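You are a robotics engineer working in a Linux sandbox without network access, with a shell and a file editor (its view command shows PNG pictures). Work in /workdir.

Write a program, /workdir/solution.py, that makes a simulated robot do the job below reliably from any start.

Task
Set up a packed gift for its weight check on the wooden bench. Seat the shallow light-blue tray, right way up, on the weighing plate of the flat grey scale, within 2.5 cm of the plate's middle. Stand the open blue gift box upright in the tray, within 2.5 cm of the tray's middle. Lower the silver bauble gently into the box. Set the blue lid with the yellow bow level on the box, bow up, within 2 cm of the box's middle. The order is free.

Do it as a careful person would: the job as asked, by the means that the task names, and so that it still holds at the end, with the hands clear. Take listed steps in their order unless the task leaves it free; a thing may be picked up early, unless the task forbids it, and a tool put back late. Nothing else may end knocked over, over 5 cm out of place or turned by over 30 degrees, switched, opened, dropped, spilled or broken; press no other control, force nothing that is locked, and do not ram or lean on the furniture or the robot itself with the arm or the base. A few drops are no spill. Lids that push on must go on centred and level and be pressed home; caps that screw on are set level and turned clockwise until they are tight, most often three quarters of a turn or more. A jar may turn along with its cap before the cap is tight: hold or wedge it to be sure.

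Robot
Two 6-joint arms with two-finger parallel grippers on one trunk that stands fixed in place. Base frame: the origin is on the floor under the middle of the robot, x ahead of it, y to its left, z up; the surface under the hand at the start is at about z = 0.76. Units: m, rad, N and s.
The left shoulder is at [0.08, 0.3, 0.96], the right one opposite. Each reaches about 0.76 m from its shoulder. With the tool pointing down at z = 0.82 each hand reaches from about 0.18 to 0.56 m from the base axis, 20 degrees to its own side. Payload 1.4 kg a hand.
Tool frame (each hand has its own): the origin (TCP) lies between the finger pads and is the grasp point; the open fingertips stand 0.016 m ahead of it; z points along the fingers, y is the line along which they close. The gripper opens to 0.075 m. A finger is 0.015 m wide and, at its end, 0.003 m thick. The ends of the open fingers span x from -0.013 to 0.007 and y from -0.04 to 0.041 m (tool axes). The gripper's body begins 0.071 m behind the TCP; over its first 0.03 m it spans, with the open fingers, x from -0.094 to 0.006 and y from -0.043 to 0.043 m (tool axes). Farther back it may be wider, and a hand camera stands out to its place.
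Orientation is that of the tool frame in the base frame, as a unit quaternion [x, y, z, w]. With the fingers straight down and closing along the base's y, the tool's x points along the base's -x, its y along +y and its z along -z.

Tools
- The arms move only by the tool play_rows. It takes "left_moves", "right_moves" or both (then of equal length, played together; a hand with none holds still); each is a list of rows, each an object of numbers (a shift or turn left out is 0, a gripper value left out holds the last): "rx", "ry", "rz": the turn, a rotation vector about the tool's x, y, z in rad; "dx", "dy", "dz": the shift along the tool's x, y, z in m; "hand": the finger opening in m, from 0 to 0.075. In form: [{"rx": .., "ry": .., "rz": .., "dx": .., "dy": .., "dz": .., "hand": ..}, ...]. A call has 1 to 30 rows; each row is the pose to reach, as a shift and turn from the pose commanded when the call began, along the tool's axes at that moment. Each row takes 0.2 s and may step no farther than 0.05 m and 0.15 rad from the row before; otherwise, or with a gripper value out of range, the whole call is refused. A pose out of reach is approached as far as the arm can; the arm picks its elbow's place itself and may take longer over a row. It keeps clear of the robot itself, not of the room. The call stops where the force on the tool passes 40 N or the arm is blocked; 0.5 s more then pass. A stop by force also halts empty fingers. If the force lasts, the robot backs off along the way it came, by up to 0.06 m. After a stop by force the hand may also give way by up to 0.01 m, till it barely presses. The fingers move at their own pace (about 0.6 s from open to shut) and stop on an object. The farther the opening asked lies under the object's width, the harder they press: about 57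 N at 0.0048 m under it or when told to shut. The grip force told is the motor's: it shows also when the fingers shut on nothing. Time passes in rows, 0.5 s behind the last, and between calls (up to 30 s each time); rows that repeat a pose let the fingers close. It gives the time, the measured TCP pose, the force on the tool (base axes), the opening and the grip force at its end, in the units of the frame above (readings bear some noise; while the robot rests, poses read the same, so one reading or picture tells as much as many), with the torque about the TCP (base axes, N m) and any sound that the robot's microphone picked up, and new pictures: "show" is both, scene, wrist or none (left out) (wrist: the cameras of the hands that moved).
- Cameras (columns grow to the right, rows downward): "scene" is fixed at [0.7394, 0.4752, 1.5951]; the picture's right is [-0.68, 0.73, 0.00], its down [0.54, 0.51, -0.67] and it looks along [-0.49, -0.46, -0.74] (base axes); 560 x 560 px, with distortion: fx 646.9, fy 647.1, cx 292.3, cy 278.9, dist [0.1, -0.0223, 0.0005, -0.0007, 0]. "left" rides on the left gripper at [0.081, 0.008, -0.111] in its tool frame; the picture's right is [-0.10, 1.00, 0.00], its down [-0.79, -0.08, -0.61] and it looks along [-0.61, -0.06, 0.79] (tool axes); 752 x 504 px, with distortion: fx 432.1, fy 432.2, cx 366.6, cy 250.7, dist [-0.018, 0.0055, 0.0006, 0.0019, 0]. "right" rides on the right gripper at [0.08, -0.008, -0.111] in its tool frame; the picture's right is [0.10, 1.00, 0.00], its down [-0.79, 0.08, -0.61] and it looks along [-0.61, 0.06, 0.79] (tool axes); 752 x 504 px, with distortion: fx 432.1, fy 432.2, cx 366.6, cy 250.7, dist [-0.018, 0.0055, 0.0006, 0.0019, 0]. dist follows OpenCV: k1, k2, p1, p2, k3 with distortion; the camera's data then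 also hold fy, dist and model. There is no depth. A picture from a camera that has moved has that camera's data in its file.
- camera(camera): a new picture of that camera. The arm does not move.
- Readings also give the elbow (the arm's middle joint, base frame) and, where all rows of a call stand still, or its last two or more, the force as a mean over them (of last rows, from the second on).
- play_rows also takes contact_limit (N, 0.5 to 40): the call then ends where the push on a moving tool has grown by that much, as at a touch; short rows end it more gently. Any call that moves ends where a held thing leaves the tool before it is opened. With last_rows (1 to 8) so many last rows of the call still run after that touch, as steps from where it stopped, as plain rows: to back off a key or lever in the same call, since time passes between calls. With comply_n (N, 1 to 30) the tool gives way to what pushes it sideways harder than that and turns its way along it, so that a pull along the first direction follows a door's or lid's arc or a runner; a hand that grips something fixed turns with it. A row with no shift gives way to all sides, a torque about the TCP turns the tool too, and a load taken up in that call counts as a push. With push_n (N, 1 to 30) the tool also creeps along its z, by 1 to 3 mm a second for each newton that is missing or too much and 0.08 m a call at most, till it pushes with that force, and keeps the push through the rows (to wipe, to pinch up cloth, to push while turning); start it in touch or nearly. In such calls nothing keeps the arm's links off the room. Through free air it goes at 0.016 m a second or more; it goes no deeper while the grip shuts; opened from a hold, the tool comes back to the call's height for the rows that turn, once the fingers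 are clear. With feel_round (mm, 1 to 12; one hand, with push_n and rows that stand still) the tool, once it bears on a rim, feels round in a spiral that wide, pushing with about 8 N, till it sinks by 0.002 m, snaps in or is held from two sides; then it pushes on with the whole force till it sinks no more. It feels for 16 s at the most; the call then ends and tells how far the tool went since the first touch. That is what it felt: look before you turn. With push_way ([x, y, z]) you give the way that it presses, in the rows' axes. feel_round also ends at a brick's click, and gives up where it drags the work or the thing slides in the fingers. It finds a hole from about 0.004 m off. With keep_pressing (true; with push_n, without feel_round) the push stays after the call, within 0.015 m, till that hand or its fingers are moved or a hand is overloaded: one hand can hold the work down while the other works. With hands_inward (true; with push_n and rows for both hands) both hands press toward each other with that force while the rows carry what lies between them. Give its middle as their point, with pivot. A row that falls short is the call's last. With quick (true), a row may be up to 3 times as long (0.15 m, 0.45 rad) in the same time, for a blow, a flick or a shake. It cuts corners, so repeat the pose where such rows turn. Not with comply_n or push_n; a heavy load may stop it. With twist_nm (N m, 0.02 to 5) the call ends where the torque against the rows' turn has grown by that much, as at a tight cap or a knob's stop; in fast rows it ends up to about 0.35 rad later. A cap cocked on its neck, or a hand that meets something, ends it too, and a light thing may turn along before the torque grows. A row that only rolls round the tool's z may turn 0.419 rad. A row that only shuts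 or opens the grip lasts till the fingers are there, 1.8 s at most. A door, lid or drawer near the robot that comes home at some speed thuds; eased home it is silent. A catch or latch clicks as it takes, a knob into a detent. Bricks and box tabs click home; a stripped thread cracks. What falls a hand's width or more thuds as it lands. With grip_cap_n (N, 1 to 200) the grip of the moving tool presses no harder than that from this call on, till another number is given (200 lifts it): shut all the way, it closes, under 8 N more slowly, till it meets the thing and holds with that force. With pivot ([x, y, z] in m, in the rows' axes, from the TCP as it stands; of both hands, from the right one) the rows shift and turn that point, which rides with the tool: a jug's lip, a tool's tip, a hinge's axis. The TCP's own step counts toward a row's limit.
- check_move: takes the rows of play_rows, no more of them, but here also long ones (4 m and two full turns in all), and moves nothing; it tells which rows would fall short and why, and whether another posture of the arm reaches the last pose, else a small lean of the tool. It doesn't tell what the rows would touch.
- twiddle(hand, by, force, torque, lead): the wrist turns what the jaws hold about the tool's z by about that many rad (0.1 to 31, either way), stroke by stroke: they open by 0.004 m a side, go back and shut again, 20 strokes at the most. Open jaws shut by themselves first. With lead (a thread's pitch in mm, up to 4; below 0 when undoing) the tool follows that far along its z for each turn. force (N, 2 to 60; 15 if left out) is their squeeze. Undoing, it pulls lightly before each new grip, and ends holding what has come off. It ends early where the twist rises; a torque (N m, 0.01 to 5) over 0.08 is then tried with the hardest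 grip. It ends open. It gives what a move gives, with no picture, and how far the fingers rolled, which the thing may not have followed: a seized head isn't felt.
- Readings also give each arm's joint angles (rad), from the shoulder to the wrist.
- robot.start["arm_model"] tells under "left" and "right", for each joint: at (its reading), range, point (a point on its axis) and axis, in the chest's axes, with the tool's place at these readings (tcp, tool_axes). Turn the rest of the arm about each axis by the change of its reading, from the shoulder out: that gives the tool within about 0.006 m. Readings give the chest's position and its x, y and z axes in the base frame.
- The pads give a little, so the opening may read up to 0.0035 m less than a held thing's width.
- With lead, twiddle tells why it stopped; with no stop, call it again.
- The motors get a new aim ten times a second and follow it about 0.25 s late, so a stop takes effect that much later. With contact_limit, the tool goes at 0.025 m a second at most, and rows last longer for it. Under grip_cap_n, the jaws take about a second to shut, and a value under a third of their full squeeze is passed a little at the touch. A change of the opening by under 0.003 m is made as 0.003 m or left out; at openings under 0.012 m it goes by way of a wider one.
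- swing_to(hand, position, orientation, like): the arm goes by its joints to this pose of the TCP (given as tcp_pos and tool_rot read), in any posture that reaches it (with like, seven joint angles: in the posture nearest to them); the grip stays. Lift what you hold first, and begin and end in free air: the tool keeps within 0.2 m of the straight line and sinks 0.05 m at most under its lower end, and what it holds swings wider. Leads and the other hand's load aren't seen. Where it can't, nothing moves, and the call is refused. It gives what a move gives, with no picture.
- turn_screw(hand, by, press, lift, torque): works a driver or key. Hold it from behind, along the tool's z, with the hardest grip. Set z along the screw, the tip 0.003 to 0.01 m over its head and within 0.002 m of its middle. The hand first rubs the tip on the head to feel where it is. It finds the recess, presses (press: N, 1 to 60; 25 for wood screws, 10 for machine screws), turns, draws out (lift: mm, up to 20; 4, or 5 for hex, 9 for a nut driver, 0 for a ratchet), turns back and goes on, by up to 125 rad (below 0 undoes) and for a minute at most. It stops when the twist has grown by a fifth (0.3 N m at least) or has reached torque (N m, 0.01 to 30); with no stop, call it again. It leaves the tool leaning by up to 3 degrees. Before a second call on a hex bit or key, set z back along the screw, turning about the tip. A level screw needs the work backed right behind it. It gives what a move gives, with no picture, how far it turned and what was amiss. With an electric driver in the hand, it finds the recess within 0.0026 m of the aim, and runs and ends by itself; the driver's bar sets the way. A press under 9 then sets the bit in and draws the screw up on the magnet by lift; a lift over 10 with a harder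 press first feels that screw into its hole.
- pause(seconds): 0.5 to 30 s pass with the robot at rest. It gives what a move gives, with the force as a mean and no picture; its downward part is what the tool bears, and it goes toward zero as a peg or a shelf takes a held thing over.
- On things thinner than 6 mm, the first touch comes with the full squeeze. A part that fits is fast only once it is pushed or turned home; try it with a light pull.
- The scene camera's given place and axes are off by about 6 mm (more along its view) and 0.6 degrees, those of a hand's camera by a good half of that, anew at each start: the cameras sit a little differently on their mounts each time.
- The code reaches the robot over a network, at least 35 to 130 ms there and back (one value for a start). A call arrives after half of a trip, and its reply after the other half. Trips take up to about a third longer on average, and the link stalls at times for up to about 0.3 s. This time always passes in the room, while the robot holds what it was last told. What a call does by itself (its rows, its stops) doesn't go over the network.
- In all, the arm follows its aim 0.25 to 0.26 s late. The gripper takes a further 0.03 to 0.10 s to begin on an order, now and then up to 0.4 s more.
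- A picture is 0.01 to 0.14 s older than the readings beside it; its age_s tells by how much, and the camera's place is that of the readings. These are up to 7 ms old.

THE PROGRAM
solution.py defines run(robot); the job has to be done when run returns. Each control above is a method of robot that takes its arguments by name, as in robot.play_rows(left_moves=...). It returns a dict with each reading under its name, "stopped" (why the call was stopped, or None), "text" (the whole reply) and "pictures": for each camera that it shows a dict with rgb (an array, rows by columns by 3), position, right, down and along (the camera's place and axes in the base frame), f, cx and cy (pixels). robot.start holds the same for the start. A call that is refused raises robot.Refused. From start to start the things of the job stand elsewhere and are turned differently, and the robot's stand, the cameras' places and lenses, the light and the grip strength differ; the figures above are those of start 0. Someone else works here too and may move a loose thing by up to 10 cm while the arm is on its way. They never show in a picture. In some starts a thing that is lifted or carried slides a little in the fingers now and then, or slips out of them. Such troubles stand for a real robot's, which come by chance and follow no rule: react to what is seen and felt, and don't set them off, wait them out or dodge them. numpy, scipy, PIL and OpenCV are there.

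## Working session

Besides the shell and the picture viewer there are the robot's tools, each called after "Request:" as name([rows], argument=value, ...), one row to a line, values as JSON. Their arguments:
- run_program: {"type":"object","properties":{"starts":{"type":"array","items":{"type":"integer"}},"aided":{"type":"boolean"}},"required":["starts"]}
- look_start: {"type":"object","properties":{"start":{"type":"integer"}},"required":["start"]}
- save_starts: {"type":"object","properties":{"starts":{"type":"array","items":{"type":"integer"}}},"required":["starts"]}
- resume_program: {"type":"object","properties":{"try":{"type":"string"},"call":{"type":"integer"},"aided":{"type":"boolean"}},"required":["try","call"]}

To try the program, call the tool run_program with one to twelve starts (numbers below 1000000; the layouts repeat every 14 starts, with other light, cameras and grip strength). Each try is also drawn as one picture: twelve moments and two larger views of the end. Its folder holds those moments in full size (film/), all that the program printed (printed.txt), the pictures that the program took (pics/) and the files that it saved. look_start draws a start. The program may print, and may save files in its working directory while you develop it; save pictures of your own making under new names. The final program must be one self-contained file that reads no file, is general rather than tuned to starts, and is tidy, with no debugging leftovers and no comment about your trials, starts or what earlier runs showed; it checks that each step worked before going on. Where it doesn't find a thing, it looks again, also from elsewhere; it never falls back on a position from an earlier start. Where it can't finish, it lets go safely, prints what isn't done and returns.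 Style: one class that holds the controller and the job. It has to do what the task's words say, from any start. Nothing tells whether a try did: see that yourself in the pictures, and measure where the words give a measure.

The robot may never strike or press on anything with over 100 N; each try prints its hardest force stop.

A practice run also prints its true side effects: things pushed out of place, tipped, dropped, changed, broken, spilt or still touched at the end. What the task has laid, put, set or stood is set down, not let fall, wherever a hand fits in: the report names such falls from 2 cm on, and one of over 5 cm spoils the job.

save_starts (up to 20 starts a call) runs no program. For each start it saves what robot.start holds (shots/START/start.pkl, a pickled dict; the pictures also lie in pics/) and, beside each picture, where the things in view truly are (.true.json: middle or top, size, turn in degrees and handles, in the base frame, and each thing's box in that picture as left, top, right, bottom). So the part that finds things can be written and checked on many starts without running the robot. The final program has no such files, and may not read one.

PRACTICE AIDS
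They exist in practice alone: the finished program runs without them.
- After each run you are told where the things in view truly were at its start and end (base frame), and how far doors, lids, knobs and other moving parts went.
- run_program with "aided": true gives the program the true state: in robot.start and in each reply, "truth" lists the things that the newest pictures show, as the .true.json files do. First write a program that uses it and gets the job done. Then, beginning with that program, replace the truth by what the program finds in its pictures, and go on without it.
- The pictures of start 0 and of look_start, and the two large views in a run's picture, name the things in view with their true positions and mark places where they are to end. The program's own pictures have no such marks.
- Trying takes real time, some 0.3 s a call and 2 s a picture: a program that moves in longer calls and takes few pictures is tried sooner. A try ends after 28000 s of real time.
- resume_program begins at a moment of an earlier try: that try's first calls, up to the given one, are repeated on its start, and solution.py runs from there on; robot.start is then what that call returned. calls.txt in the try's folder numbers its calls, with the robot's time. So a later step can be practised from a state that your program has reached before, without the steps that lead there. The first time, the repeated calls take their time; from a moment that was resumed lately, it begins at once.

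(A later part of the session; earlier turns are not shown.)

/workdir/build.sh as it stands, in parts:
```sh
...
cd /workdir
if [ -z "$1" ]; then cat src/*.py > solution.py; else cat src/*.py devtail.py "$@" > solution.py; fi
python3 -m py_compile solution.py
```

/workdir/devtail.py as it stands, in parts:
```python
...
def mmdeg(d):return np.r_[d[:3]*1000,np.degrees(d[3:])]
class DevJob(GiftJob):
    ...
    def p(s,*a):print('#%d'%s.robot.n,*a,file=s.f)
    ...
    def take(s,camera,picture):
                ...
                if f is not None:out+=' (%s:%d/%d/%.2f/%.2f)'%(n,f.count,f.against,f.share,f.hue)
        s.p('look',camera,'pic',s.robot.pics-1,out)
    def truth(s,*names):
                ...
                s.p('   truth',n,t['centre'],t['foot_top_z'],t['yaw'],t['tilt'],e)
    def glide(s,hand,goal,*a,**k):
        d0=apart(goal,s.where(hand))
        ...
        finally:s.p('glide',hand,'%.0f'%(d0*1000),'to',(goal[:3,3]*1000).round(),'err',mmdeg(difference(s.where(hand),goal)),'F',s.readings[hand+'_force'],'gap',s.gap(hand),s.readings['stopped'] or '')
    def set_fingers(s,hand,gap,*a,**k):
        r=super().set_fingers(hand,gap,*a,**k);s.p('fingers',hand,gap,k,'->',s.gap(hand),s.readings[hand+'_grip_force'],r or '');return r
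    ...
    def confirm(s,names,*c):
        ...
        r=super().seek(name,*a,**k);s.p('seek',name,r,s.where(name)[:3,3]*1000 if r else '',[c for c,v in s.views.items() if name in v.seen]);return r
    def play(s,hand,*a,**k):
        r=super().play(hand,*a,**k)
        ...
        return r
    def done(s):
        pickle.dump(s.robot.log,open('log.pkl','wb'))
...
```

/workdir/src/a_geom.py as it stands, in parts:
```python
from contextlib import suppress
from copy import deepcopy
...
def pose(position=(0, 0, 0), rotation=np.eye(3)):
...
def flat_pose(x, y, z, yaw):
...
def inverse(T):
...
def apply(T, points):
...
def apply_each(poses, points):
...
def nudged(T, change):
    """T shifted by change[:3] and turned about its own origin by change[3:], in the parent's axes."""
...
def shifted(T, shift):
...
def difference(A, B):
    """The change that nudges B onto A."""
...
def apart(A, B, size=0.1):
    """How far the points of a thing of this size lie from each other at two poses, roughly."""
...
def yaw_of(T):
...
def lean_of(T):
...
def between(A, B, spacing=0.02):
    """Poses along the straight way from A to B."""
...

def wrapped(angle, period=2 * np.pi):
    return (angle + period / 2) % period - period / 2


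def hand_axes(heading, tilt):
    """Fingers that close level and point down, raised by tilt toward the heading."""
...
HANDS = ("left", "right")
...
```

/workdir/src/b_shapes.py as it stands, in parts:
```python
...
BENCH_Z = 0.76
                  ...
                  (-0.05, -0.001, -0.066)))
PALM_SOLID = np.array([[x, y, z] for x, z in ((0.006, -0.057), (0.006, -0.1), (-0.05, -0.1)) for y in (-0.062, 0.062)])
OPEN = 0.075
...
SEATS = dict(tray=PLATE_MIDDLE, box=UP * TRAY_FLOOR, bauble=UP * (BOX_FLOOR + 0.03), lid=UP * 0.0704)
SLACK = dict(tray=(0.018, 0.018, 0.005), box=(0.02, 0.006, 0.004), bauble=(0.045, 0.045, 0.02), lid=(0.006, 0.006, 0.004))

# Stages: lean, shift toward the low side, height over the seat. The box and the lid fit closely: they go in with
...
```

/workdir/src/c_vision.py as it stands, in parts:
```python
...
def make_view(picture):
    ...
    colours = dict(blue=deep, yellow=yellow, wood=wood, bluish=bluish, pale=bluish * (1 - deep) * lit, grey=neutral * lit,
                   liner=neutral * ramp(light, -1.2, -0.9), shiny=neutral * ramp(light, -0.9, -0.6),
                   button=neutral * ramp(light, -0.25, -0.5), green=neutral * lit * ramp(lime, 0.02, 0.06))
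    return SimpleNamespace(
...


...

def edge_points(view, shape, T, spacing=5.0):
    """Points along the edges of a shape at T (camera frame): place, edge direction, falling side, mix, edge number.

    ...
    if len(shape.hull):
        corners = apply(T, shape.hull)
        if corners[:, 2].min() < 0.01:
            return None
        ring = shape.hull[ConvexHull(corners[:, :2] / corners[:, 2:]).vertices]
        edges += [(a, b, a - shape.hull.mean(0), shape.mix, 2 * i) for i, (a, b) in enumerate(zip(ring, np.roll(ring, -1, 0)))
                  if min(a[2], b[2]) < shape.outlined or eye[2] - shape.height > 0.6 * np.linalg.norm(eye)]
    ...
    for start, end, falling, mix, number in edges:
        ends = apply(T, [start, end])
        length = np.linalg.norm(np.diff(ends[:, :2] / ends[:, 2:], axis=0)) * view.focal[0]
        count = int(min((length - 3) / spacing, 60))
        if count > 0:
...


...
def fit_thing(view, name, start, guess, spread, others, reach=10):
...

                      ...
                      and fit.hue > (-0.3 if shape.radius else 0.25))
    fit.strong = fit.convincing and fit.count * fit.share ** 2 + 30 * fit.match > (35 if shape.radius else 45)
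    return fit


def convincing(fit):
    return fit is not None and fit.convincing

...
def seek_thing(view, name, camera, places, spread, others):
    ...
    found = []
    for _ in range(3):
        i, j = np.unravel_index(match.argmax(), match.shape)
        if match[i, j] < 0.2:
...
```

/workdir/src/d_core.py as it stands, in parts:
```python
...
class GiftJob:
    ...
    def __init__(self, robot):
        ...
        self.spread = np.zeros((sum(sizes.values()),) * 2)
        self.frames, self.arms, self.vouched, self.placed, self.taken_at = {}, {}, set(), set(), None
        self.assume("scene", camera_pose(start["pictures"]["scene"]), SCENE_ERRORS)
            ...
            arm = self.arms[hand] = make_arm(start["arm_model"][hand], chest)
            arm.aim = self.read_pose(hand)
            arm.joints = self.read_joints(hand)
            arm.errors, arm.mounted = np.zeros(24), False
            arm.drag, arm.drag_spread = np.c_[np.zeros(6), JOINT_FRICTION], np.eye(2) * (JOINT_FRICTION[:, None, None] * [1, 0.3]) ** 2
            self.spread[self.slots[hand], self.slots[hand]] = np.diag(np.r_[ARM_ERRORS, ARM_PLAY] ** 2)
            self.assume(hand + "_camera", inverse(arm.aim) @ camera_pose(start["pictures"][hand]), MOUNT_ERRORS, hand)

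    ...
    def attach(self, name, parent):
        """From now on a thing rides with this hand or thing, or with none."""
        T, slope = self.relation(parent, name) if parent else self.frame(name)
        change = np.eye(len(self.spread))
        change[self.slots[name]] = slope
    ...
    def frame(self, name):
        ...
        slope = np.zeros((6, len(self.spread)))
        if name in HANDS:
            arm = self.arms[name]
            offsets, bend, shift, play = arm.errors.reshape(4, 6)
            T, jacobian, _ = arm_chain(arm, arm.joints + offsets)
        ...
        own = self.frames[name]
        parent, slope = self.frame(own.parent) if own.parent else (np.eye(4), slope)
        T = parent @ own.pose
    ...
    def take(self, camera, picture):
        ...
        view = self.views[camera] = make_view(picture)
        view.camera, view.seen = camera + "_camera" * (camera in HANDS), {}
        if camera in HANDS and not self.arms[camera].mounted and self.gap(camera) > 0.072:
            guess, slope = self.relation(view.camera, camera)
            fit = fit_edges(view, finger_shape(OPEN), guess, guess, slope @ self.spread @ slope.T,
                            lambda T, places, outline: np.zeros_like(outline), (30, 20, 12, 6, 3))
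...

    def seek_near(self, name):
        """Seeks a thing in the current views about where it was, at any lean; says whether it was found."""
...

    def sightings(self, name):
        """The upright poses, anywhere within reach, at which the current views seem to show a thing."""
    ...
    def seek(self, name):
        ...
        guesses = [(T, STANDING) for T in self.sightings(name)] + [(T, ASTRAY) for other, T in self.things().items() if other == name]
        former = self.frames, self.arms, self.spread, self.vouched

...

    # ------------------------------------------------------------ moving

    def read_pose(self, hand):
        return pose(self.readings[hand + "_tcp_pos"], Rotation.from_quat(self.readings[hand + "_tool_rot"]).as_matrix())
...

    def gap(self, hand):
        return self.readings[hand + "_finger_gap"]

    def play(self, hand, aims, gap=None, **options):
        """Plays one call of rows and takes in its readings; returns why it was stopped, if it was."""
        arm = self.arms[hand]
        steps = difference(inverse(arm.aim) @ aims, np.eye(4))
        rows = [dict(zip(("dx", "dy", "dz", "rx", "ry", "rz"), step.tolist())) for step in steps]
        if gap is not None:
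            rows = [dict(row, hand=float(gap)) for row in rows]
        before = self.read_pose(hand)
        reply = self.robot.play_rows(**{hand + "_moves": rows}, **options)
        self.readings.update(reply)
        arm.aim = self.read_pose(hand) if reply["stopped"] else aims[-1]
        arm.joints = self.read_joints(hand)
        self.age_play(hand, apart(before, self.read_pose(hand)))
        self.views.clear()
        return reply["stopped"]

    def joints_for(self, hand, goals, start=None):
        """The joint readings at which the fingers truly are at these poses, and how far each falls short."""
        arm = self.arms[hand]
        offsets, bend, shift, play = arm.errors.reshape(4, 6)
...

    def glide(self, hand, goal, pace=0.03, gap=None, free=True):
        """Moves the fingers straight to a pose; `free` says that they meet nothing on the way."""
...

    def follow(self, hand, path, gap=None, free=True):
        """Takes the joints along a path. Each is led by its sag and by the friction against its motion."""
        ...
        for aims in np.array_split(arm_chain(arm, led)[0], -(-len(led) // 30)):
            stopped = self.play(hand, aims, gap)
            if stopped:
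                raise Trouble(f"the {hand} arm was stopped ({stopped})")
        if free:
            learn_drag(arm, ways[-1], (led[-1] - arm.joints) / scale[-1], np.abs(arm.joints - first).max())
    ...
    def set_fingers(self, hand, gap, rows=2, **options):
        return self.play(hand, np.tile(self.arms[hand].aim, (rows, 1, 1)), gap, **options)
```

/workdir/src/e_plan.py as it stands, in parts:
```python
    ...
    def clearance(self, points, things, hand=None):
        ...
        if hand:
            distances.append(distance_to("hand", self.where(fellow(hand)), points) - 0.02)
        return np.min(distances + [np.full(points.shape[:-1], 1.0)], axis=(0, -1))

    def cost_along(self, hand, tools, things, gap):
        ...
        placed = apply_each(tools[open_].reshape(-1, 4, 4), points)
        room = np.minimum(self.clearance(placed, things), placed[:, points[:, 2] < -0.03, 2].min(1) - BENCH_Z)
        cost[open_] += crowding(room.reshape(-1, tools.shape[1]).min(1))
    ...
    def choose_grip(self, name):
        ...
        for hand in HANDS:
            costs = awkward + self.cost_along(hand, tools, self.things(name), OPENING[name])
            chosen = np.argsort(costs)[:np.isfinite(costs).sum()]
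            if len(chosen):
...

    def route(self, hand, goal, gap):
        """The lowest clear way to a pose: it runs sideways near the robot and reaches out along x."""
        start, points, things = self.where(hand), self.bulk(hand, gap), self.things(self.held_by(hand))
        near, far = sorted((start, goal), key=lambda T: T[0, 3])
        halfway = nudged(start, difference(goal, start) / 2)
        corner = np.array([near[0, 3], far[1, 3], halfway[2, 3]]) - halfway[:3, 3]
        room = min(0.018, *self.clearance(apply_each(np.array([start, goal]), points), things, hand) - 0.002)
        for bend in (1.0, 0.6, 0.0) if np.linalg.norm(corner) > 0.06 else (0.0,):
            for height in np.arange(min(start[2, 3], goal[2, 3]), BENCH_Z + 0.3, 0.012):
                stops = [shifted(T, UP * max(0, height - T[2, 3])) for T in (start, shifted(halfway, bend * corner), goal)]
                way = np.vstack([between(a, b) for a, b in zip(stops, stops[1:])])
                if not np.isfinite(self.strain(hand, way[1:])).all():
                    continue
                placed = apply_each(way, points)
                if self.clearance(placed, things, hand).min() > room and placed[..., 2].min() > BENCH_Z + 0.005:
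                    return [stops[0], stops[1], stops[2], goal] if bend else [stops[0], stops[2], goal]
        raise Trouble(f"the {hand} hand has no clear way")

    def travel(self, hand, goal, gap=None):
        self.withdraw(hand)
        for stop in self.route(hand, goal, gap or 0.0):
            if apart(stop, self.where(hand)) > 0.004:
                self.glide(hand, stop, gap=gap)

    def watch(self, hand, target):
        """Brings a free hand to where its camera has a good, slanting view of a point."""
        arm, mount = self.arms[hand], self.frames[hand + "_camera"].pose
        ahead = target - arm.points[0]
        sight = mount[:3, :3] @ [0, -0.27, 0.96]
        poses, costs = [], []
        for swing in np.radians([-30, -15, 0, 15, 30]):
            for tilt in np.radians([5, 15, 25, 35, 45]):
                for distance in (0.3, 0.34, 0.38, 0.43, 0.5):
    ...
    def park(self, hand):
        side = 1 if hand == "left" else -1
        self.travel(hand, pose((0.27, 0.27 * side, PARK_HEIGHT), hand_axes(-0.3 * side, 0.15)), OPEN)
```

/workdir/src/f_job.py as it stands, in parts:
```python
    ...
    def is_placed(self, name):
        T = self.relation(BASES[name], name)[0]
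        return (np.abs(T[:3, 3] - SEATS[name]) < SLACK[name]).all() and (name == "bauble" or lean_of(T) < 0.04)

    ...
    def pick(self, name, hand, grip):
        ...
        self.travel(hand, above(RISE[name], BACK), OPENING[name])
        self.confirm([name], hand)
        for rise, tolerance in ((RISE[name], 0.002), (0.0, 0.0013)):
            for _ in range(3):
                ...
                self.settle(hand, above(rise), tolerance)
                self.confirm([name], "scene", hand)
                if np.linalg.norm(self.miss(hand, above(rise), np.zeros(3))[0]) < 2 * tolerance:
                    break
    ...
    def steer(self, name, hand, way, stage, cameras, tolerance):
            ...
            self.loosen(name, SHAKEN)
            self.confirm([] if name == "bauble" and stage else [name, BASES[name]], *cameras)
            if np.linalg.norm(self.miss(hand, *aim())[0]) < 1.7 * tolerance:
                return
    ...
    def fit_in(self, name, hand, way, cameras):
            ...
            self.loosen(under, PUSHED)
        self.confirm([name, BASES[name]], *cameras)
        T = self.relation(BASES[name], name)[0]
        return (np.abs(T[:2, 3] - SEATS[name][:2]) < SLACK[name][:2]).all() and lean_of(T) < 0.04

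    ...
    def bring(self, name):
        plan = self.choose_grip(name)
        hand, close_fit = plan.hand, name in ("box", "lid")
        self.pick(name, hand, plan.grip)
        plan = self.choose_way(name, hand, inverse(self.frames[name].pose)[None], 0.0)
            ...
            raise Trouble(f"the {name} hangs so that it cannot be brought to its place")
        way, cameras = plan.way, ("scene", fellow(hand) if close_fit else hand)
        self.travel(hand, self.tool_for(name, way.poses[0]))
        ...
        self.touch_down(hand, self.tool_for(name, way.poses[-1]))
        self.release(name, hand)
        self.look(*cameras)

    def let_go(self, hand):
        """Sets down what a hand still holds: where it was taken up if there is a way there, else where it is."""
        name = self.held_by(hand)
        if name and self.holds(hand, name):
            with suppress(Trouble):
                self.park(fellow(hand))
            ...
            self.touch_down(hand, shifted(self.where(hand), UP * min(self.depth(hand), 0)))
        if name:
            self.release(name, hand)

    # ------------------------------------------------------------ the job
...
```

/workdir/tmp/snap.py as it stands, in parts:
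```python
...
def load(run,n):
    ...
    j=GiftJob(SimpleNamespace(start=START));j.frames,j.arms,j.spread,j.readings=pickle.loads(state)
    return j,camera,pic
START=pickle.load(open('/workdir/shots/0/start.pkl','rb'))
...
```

View /workdir/tmp/a.png

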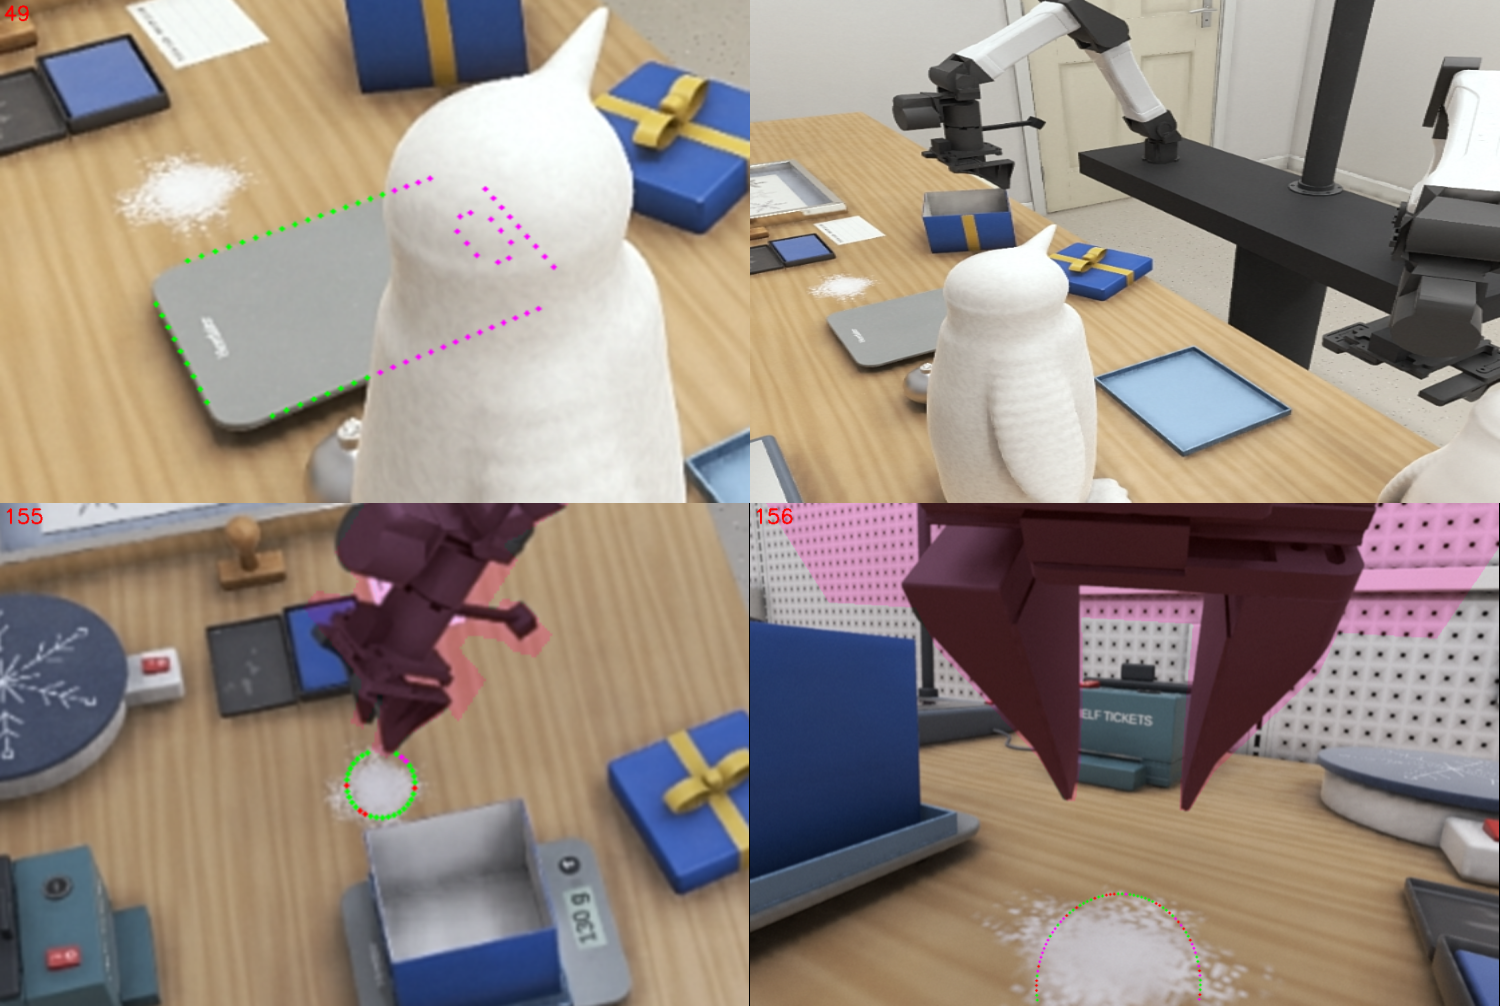

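```bash
cd /workdir; cat > tmp/t20.py <<'EOF'
__name__='x';exec(open('/workdir/tmp/snap.py').read())
L=pickle.load(open('/workdir/runs/013_start3/log.pkl','rb'));o=L[9][2]
T={h:pose(o[h+'_tcp_pos'],Rotation.from_quat(o[h+'_tool_rot']).as_matrix()) for h in HANDS}
print('hand-hand',distance_to('hand',T['left'],apply(T['right'],hand_points(0.024))).min())
j=GiftJob(SimpleNamespace(start=pickle.load(open('/workdir/shots/3/start.pkl','rb'))))
for h in HANDS:print(h,arm_chain(j.arms[h],np.array(o[h+'_joint angles'])[DRIVEN])[2])
# brightness of bauble and glitter in the scene picture
rows=[]
for i in range(0,60,2):
    s=pickle.load(open(f'/workdir/shots/{i}/start.pkl','rb'));p=s['pictures']['scene'];v=make_view(p);C=inverse(camera_pose(p));TP=start_truth(i)
    light=np.log(cv2.GaussianBlur(-v.mixes[DARK_MIX],(0,0),1)+1e-3)
    r=[i]
    for c in (TP['bauble'][:3,3],TP['scale'][:3,3]+[0.05,-0.19,0]):
        q=apply(C,c);px,ok=project(v,q[None]);rad=0.02/q[2]*v.focal[0]
        m=np.zeros(light.shape,np.uint8);cv2.circle(m,tuple(px[0].astype(int)),int(rad),1,-1);m=(m>0)&(v.colours['shiny']>0.5)
        r+=list(np.percentile(light[m],[15,50,85])) if m.sum()>30 else [np.nan]*3
    rows.append(r)
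print(np.array(rows))
EOF
python3 tmp/t20.py
```

```text
hand-hand 0.03630399994671957
left [[0.06 0.3  0.92]
 [0.08 0.3  0.96]
 [0.03 0.3  1.22]
 [0.28 0.27 1.22]
 [0.33 0.26 1.15]
 [0.29 0.27 1.11]]
right [[ 0.06 -0.3   0.92]
 [ 0.07 -0.28  0.96]
 [ 0.14 -0.13  1.17]
 [ 0.25  0.09  1.13]
 [ 0.27  0.14  1.06]
 [ 0.27  0.11  1.02]]
[[ 0.   -0.1   0.02  0.29  0.26  0.32  0.34]
 [ 2.   -0.13 -0.    0.29  0.31  0.33  0.35]
 [ 4.   -0.24 -0.01  0.36  0.34  0.37  0.4 ]
 [ 6.   -0.2   0.21  0.47  0.19  0.35  0.39]
 [ 8.   -0.29 -0.04  0.3   0.16  0.31  0.35]
 [10.   -0.27 -0.1   0.02  0.23  0.26  0.27]
 [12.   -0.27 -0.12  0.01  0.25  0.28  0.29]
 [14.   -0.23 -0.06  0.13  0.35  0.36  0.37]
 [16.   -0.19 -0.02  0.27  0.31  0.34  0.36]
 [18.   -0.15 -0.01  0.21  0.2   0.3   0.32]
 [20.   -0.21 -0.04  0.16  0.21  0.23  0.24]
 [22.   -0.22 -0.02  0.2   0.29  0.31  0.33]
 [24.   -0.19 -0.04  0.22  0.24  0.25  0.25]
 [26.   -0.28 -0.04  0.26  0.35  0.39  0.41]
 [28.   -0.33 -0.05  0.42  0.31  0.42  0.45]
 [30.   -0.13  0.03  0.42  0.24  0.37  0.4 ]
 [32.   -0.34 -0.19  0.07  0.02  0.18  0.27]
 [34.   -0.19 -0.01  0.24  0.28  0.31  0.33]
 [36.   -0.23 -0.06  0.07  0.28  0.3   0.31]
 [38.   -0.05  0.08  0.42  0.2   0.33  0.35]
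 [40.   -0.15 -0.02  0.21  0.1   0.24  0.28]
 [42.   -0.23 -0.03  0.29  0.32  0.35  0.36]
 [44.   -0.34 -0.06  0.16  0.32  0.39  0.41]
 [46.   -0.22 -0.04  0.26  0.29  0.31  0.33]
 [48.   -0.2   0.02  0.3   0.2   0.35  0.39]
 [50.   -0.2  -0.04  0.11  0.25  0.27  0.29]
 [52.   -0.21 -0.02  0.31  0.35  0.38  0.4 ]
 [54.   -0.24 -0.06  0.03  0.28  0.31  0.33]
 [56.   -0.13 -0.02  0.27  0.32  0.34  0.35]
 [58.   -0.08  0.02  0.16  0.19  0.2   0.2 ]]
```

```bash
cd /workdir; python3 - <<'EOF'
def sub(path, old, new, count=1):
    s=open(path).read()
    assert s.count(old)>=1, (path, old)
    open(path,'w').write(s.replace(old,new,count))
def cut(path, a, b, new):
    s=open(path).read();i=s.index(a);j=s.index(b,i) if b else len(s)
    open(path,'w').write(s[:i]+new+s[j:])

# ---- geometry
sub('src/a_geom.py','''def wrapped(angle''','''def taut(heights):
    """The heights of a string pulled tight over these."""
    index = np.arange(len(heights))
    return np.max([np.interp(index, [0, a, b, index[-1]], heights[[0, a, b, -1]]) for a in index for b in index[a:]] + [heights], 0)


def wrapped(angle''')

# ---- vision
sub('src/c_vision.py','''        corners = apply(T, shape.hull)
        if corners[:, 2].min() < 0.01:
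            return None
        ring = shape.hull[ConvexHull(corners[:, :2] / corners[:, 2:]).vertices]
''','''        hull = ahead_part(shape.hull, apply(T, shape.hull)[:, 2] - 0.015)
        if len(hull) < 4:
            return None
        corners = apply(T, hull)
        ring = hull[ConvexHull(corners[:, :2] / corners[:, 2:], qhull_options="QJ").vertices]
''')
sub('src/c_vision.py','''def edge_points(view''','''def ahead_part(corners, depths):
    """The corners of that part of a convex solid whose depth is over 0."""
    ahead = depths > 0
    cuts = [a + (b - a) * near / (near - far) for a, near in zip(corners[ahead], depths[ahead])
            for b, far in zip(corners[~ahead], depths[~ahead])]
    return np.vstack([corners[ahead], *cuts])


def edge_points(view''')
sub('src/c_vision.py','''        ends = apply(T, [start, end])
        length = np.linalg.norm(np.diff(ends[:, :2] / ends[:, 2:], axis=0)) * view.focal[0]
''','''        ends = apply(T, [start, end])
        length = np.linalg.norm(np.diff(ends[:, :2] / np.maximum(ends[:, 2:], 0.015), axis=0)) * view.focal[0]
''')
sub('src/c_vision.py','''button=neutral * ramp(light, -0.25, -0.5), green=''','''dim=ramp(light, -0.05, -0.15),
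                   button=neutral * ramp(light, -0.25, -0.5), green=''')
sub('src/c_vision.py','''shiny=neutral * ramp(light, -0.9, -0.6),
                   dim=''','''shiny=neutral * ramp(light, -0.9, -0.6), dim=''')
sub('src/c_vision.py','''    fit.strong = fit.convincing and fit.count * fit.share ** 2 + 30 * fit.match > (35 if shape.radius else 45)
''','''    fit.strong = fit.convincing and fit.count * fit.share ** 2 + 30 * fit.match > (35 if shape.radius else 45)
    if shape.radius:
        # Unlike a white patch on the bench, a mirror ball has a clean outline with dim parts inside it.
        fit.dim = read_map(view.colours["dim"], pixels - 3.5 * edges.normal).mean()
        fit.strong &= fit.share > 0.68 and fit.dim > 0.15
''')
sub('src/b_shapes.py','(0.006, -0.057), (0.006, -0.1), (-0.05, -0.1)','(0.006, -0.06), (0.006, -0.1), (-0.05, -0.1)')
sub('src/b_shapes.py','''SLACK = dict(tray=(0.018, 0.018, 0.005), box=(0.02, 0.006, 0.004), bauble=(0.045, 0.045, 0.02), lid=(0.006, 0.006, 0.004))
''','''SLACK = dict(tray=(0.017, 0.017, 0.01), box=(0.02, 0.006, 0.005), bauble=(0.045, 0.045, 0.02), lid=(0.006, 0.006, 0.006))
LEAN_SLACK = dict(tray=0.1, box=0.042, bauble=np.inf, lid=0.05)
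''')

# ---- core
sub('src/d_core.py','''            arm.aim = self.read_pose(hand)
            arm.joints = self.read_joints(hand)
            arm.errors''','''            self.note_readings(hand)
            arm.aim, arm.mount = arm.read, inverse(arm.read) @ camera_pose(start["pictures"][hand])
            arm.errors''')
sub('src/d_core.py','''inverse(arm.aim) @ camera_pose(start["pictures"][hand]), MOUNT_ERRORS''','''arm.mount, MOUNT_ERRORS''')
sub('src/d_core.py','''        T, slope = self.relation(parent, name) if parent else self.frame(name)
''','''        T, slope = self.relation(parent, name)
''')
sub('src/d_core.py','''        if name in HANDS:
            arm = self.arms[name]
            offsets''','''        if name is None:
            return np.eye(4), slope
        if name in HANDS:
            arm = self.arms[name]
            offsets''')
sub('src/d_core.py','''self.frame(own.parent) if own.parent else (np.eye(4), slope)''','''self.frame(own.parent)''')
sub('src/d_core.py','''        view.camera, view.seen = camera + "_camera" * (camera in HANDS), {}
''','''        view.camera, view.seen = camera + "_camera" * (camera in HANDS), {}
        if camera in HANDS:
            self.note_creep(camera, camera_pose(picture) @ inverse(self.arms[camera].mount))
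''')
cut('src/d_core.py','    def read_pose(self','    def gap(self','''    def note_readings(self, hand):
        """Takes in the joint angles, sharpened by the reading of the tool's pose."""
        arm, joints = self.arms[hand], np.array(self.readings[hand + "_joint angles"])[DRIVEN]
        arm.read = pose(self.readings[hand + "_tcp_pos"], Rotation.from_quat(self.readings[hand + "_tool_rot"]).as_matrix())
        T, jacobian, _ = arm_chain(arm, joints)
        weight = np.repeat([8.0, 1.0], 3)
        arm.joints = joints + np.linalg.lstsq(np.vstack([jacobian * weight[:, None], np.eye(6)]),
                                              np.r_[difference(arm.read, T) * weight, np.zeros(6)], rcond=None)[0]

    def note_creep(self, hand, read):
        """Takes in a later reading of the pose of a tool at rest."""
        arm = self.arms[hand]
        arm.joints = arm.joints + np.linalg.lstsq(arm_chain(arm, arm.joints)[1], difference(read, arm.read), rcond=0.01)[0]
        arm.read = read

''')
cut('src/d_core.py','    def play(self','    def joints_for(self','''    def play(self, hand, aims, gap=None, **options):
        """Plays one call of rows and takes in its readings."""
        arm, before = self.arms[hand], self.arms[hand].read
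        steps = difference(inverse(arm.aim) @ aims, np.eye(4))
        rows = [dict(zip(("dx", "dy", "dz", "rx", "ry", "rz"), step.tolist())) for step in steps]
        if gap is not None:
            rows = [dict(row, hand=float(gap)) for row in rows]
        self.readings = self.robot.play_rows(**{hand + "_moves": rows}, **options)
        for each in HANDS:
            self.note_readings(each)
        self.age_play(hand, apart(before, arm.read))
        self.views.clear()
        arm.aim = aims[-1]
        if self.readings["stopped"] or "out of reach" in self.readings["text"] or apart(arm.aim, arm.read) > 0.04:
            arm.aim = arm.read
            arm.drag_spread[:, 0, 0] += JOINT_FRICTION ** 2
            raise Trouble(f"the {hand} arm did not finish its move ({self.readings['stopped'] or 'it fell short'})")

''')
cut('src/d_core.py','    def glide(self','    def follow(self','''    def glide(self, hand, goal, pace=0.03, free=True):
        self.sweep(hand, between(self.where(hand), goal), pace, free=free)

    def sweep(self, hand, way, pace=0.03, gap=None, free=True):
        """Moves the fingers along a row of poses; `free` says that they meet nothing on the way."""
        joints, moves = self.joints_for(hand, way)[0], difference(way[1:], way[:-1])
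        steps = np.max([np.linalg.norm(moves[:, :3], axis=1) / pace, np.linalg.norm(moves[:, 3:], axis=1) / 0.1,
                        np.abs(np.diff(joints, axis=0)).max(1) / min(5 * pace, 0.12)], axis=0)
        steps = np.r_[0, np.cumsum(steps)]
        self.follow(hand, np.hstack([np.interp(easing(steps[-1]) * steps[-1], steps, joint) for joint in joints.T]), gap, free)

''')
sub('src/d_core.py','''            stopped = self.play(hand, aims, gap)
            if stopped:
                raise Trouble(f"the {hand} arm was stopped ({stopped})")
''','''            self.play(hand, aims, gap)
''')
sub('src/d_core.py','        return self.play(hand, np.tile','        self.play(hand, np.tile')
cut('src/d_core.py','    def seek_near(self','    def sightings(self','''    def is_sunk(self, name):
        """Whether the estimate has a thing reach down into the bench."""
        return depth_among({}, apply(self.where(name), thing_points(name))) > 0.012

    def remember(self):
        return deepcopy((self.frames, self.arms, self.spread, self.vouched))

    def forget_since(self, memory, name):
        """Goes back to a remembered estimate, as if the current views had not shown this thing."""
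        self.frames, self.arms, self.spread, self.vouched = deepcopy(memory)
        for view in self.views.values():
            view.seen.pop(name, None)

    def seek_near(self, name):
        """Seeks a thing in the current views about where it was, at any lean; says whether it was found."""
        memory = self.remember()
        for deviations in (LOOSE, ASTRAY):
            self.loosen(name, deviations)
            self.track(self.views.values(), [name])
            if self.seen(name) and not self.is_sunk(name):
                return True
            self.forget_since(memory, name)
        return False

''')
cut('src/d_core.py','        former = self.frames, self.arms','    # ------------------------------------------------------------ moving','''        memory = self.remember()

        def suppose(T, deviations):
            self.forget_since(memory, name)
            self.assume(name, T, deviations)
            self.vouched.discard(name)
            self.track(self.views.values(), [name])
            merit = sum(merit_of(view.seen.get(name) or self.best_fit(view, name)) for view in self.views.values())
            return merit if self.seen(name) and not self.is_sunk(name) else 0

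        merits = [suppose(*guess) for guess in guesses]
        if max(merits, default=0) > (45 if SHAPES[name].radius else 60):
            suppose(*guesses[np.argmax(merits)])
        else:
            self.forget_since(memory, name)
        return self.seen(name)

''')
sub('src/d_core.py','self.frames, self.arms, self.vouched, self.placed, self.taken_at = {}, {}, set(), set(), None','''self.frames, self.arms, self.vouched, self.placed = {}, {}, set(), set()
        self.taken_at, self.attempts = None, Counter()''')
sub('src/a_geom.py','from contextlib','from collections import Counter\nfrom contextlib')

# ---- planning
sub('src/e_plan.py','''            distances.append(distance_to("hand", self.where(fellow(hand)), points) - 0.02)
''','''            other = self.arms[fellow(hand)]
            forearm = np.linspace(*arm_chain(other, other.joints)[2][2:4], 6)
            distances.append(distance_to("hand", self.where(fellow(hand)), points) - 0.04)
            distances += [np.linalg.norm(points - place, axis=-1) - 0.085 for place in forearm]
''')
sub('src/e_plan.py','room = np.minimum(self.clearance(placed, things), placed','room = np.minimum(self.clearance(placed, things, hand), placed')
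sub('src/e_plan.py','''            costs = awkward + self.cost_along(hand, tools, self.things(name), OPENING[name])
''','''            costs = awkward + self.cost_along(hand, tools, self.things(name), OPENING[name]) + 0.3 * self.attempts[name, hand]
''')
cut('src/e_plan.py','    def route(self','    def watch(self','''    def route(self, hand, goal, gap):
        """The lowest clear way to a pose: it runs sideways near the robot and reaches out along x."""
        start, points, things = self.where(hand), self.bulk(hand, gap), self.things(self.held_by(hand))

        def room_along(way):
            placed = apply_each(way, points)
            return np.minimum(self.clearance(placed, things, hand), placed[..., 2].min(1) - BENCH_Z + 0.006)

        near, far = sorted((start, goal), key=lambda T: T[0, 3])
        halfway = nudged(start, difference(goal, start) / 2)
        corner = np.array([near[0, 3], far[1, 3], halfway[2, 3]]) - halfway[:3, 3]
        for bend in (1.0, 0.6, 0.0) if np.linalg.norm(corner) > 0.06 else (0.0,):
            middle = shifted(halfway, bend * corner)
            way = np.vstack([[start], between(start, middle), between(middle, goal)[1:], [goal]])
            wanted = np.min([room_along(way[[end]]) - 0.003 + 0.1 * apart(way, way[end]) for end in (0, -1)], axis=0)
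            while way[:, 2, 3].max() < BENCH_Z + 0.36:
                blocked = room_along(way)[1:-1] < np.minimum(wanted, 0.018)[1:-1]
                if not blocked.any():
                    if np.isfinite(self.strain(hand, way[apart(way, start) > 0.02])).all():
                        return way
                    break
                way[:, 2, 3] = taut(way[:, 2, 3] + np.pad(0.007 * (np.convolve(blocked, np.ones(3))[1:-1] > 0), 1))
        raise Trouble(f"the {hand} hand has no clear way")

    def travel(self, hand, goal, gap=None):
        self.withdraw(hand)
        if apart(goal, self.where(hand)) > 0.025:
            self.sweep(hand, self.route(hand, goal, gap or 0.0), gap=gap)
        elif gap and abs(gap - self.gap(hand)) > 0.003:
            self.set_fingers(hand, gap)

''')
sub('src/e_plan.py','hand_axes(-0.3 * side, 0.15)','hand_axes(-0.3 * side, 0.26)')

# ---- job
sub('src/f_job.py','''SLACK[name]).all() and (name == "bauble" or lean_of(T) < 0.04)''','''SLACK[name]).all() and lean_of(T) < LEAN_SLACK[name]''')
sub('src/f_job.py','''SLACK[name][:2]).all() and lean_of(T) < 0.04''','''SLACK[name][:2]).all() and lean_of(T) < LEAN_SLACK[name]''')
sub('src/f_job.py','''        self.confirm([name], hand)
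''','''        self.confirm([name], "scene", hand)
''')
sub('src/f_job.py','''            self.confirm([] if name == "bauble" and stage else [name, BASES[name]], *cameras)
''','''            self.confirm([] if name == "bauble" and stage else [name], *cameras)
            if not self.seen(BASES[name]) and self.is_gone(BASES[name]):
                raise Trouble(f"the {BASES[name]} is not where it was")
''')
sub('src/f_job.py','''        self.confirm([name, BASES[name]], *cameras)
        T = self.relation''','''        self.confirm([name], *cameras)
        T = self.relation''')
cut('src/f_job.py','        way, cameras = plan.way','        for _ in range(3):\n            self.steer','''        way, cameras = plan.way, ("scene", hand)
        self.travel(hand, self.tool_for(name, way.poses[0]))
        self.loosen(name, LOOSE / 2)
        self.look(*cameras)
        if close_fit or not self.seen(name) or not self.seen(base):
            self.watch(fellow(hand), apply(self.where(base), SEATS[name]))
            cameras = ("scene", fellow(hand))
            self.confirm([name, base], *cameras)
''')
sub('src/f_job.py','''        hand, close_fit = plan.hand, name in ("box", "lid")
''','''        hand, base, close_fit = plan.hand, BASES[name], name in ("box", "lid")
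        self.attempts[name, hand] += 1
''')
sub('src/f_job.py','''        if name:
            self.release(name, hand)
''','''            self.release(name, hand)
        elif name:
            self.release(name, hand)
            T = self.where(name)
            floor = floor_at(name, self.things(name), T[None, :3, 3])[0] + SHAPES[name].radius
            self.assume(name, flat_pose(*T[:2, 3], floor, yaw_of(T)), 2 * LOOSE)
            self.vouched.discard(name)
''')
s=open('devtail.py').read()
i=s.index('    def glide(');j=s.index('    def set_fingers')
s=s[:i]+'''    def sweep(s,hand,way,*a,**k):
        goal=way[-1];d0=apart(goal,s.where(hand))
        try:super().sweep(hand,way,*a,**k)
        finally:s.p('glide',hand,'%.0f'%(d0*1000),'to',(goal[:3,3]*1000).round(),'top %.0f'%(way[:,2,3].max()*1000),'err',mmdeg(difference(s.where(hand),goal)),'F',s.readings[hand+'_force'],'gap',s.gap(hand))
'''+s[j:]
i=s.index('    def play(');j=s.index('    def done')
s=s[:i]+s[j:]
s=s.replace("s.p('look',camera,","s.p('look',camera,")
open('devtail.py','w').write(s)
s=open('tmp/snap.py').read()
s=s.replace("    return j,camera,pic","    for h,a in j.arms.items():\n        if not hasattr(a,'read'):j.note_readings(h);a.mount=inverse(a.read)@camera_pose(pic)\n    return j,camera,pic")
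open('tmp/snap.py','w').write(s)
EOF
./build.sh empty.py; cat tmp/t13.py; python3 tmp/rej.py 013_start10 64 64 tray; cat > tmp/t21.py <<'EOF'
__name__='x';exec(open('/workdir/tmp/snap.py').read())
for run,a,b in (('013_start6',0,200),('013_start5',0,140),('012',0,135)):
  out=''
  for f in sorted(glob.glob(f'/workdir/runs/{run}*/snap???.pkl'))[::2]:
    n=int(f[-7:-4])
    if a<=n<=b:
        j,camera,pic=load(run,n);j.take(camera,pic);v=j.views[camera]
        f=v.seen.get('bauble') or j.best_fit(v,'bauble')
        if f is not None and f.convincing:out+=' %d%s:%.2f/%.2f%s'%(n,camera[0],f.share,f.dim,'S' if f.strong else '')
  print(run,out)
EOF
python3 tmp/t21.py
```

```text
exec(open('/workdir/tmp/off.py').read())
def desc(j,n,p):
    T=j.where(n)@p.grip;P=j.where(BASES[n])@p.way.poses[-1];G=P@p.grip
    hd=lambda T:np.degrees(np.arctan2(-T[0,1],T[1,1]))
    el=[j.joints_for(p.hand,X,j.arms[p.hand].at)[0][2] for X in (T,shifted(T,UP*RISE[n]),j.where(BASES[n])@p.way.poses[0]@p.grip,G)]
    return '%s %s t%.0f hd %.0f>%.0f at %s el %.2f c%.2f|'%(n,p.hand[0],np.degrees(np.arccos(-T[2,2])),hd(T),hd(G),((G-P if n!='bauble' else P-j.where('box'))[:2,3]*1000).round().astype(int),min(el),p.cost)
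for i in (map(int,sys.argv[1:]) if sys.argv[1:] else range(14)):
    s=pickle.load(open(f'/workdir/shots/{i}/start.pkl','rb'));j=GiftJob(SimpleNamespace(start=s));TP=start_truth(i)
    for n,T in TP.items():j.assume(n,T,STANDING)
    out='';t=time.time()
    for n,base in BASES.items():
        B=j.where(base)
        try:
            p=j.choose_grip(n);out+=desc(j,n,p);j.assume(n,B@p.way.poses[-1],STANDING)
        except Trouble as e:out+=str(e)+'|';j.assume(n,B@pose(SEATS[n]),STANDING)
    print(i,'%.1f'%(time.time()-t),out)
64 r  tray:62/0/1.00/0.11/0.56/s16
013_start6  6s:0.83/0.00 24s:0.61/0.00 28s:0.58/0.00 32s:0.61/0.00 38s:0.56/0.00 41s:0.56/0.00 46s:0.61/0.00 51s:0.61/0.00 55s:0.58/0.00 63s:0.61/0.00 66s:0.61/0.00 70s:0.61/0.00 100s:0.61/0.00 107s:0.64/0.00 110s:0.64/0.00 114s:0.64/0.00 134s:0.73/0.01 139s:0.71/0.00 145s:0.78/0.00 152s:0.76/0.06 155s:0.81/0.00 162s:0.77/0.04 169s:0.81/0.00 171r:0.58/0.00 176s:0.81/0.76 189s:0.79/0.78 191s:0.86/0.77 194s:1.00/0.97 199s:0.96/0.78
013_start5  5s:0.89/0.98S 11s:0.89/0.98S 15s:0.89/0.98S 19s:0.89/0.98S 26s:0.77/0.98S 29s:0.80/0.99S 33s:0.82/0.98S 38s:0.77/0.98S 43s:0.82/0.98S 50s:0.82/0.98S 53s:0.86/0.98S 57s:0.82/0.98S 66s:0.82/0.98S 71s:0.84/0.98S 78s:0.82/0.98S 83s:0.80/0.98S 89s:0.84/0.98S 95s:0.82/0.98S 109s:0.82/1.00S 115s:0.83/0.92 117s:0.87/0.94 120s:0.76/1.00 125s:0.78/0.98 130s:0.84/0.81 139s:0.79/0.81
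012  5s:1.00/0.98S 12s:1.00/0.98S 19s:1.00/0.99S 23s:0.98/0.98S 29s:0.76/1.00S 32s:0.76/1.00S 38s:0.78/1.00S 44s:0.78/1.00S 49s:0.98/0.98S 56s:1.00/0.99S 59s:1.00/0.99S 63s:0.98/0.98S 70s:0.89/1.00S 76s:0.89/1.00S 80s:0.91/1.00S 85s:0.98/1.00S 90s:0.96/1.00S 96s:0.98/1.00S 103s:1.00/1.00S 106s:0.87/1.00 110s:0.81/1.00S 116s:0.95/0.83S 119s:1.00/0.85S 123s:1.00/1.00S 128s:0.87/0.87 132s:0.85/0.74
```

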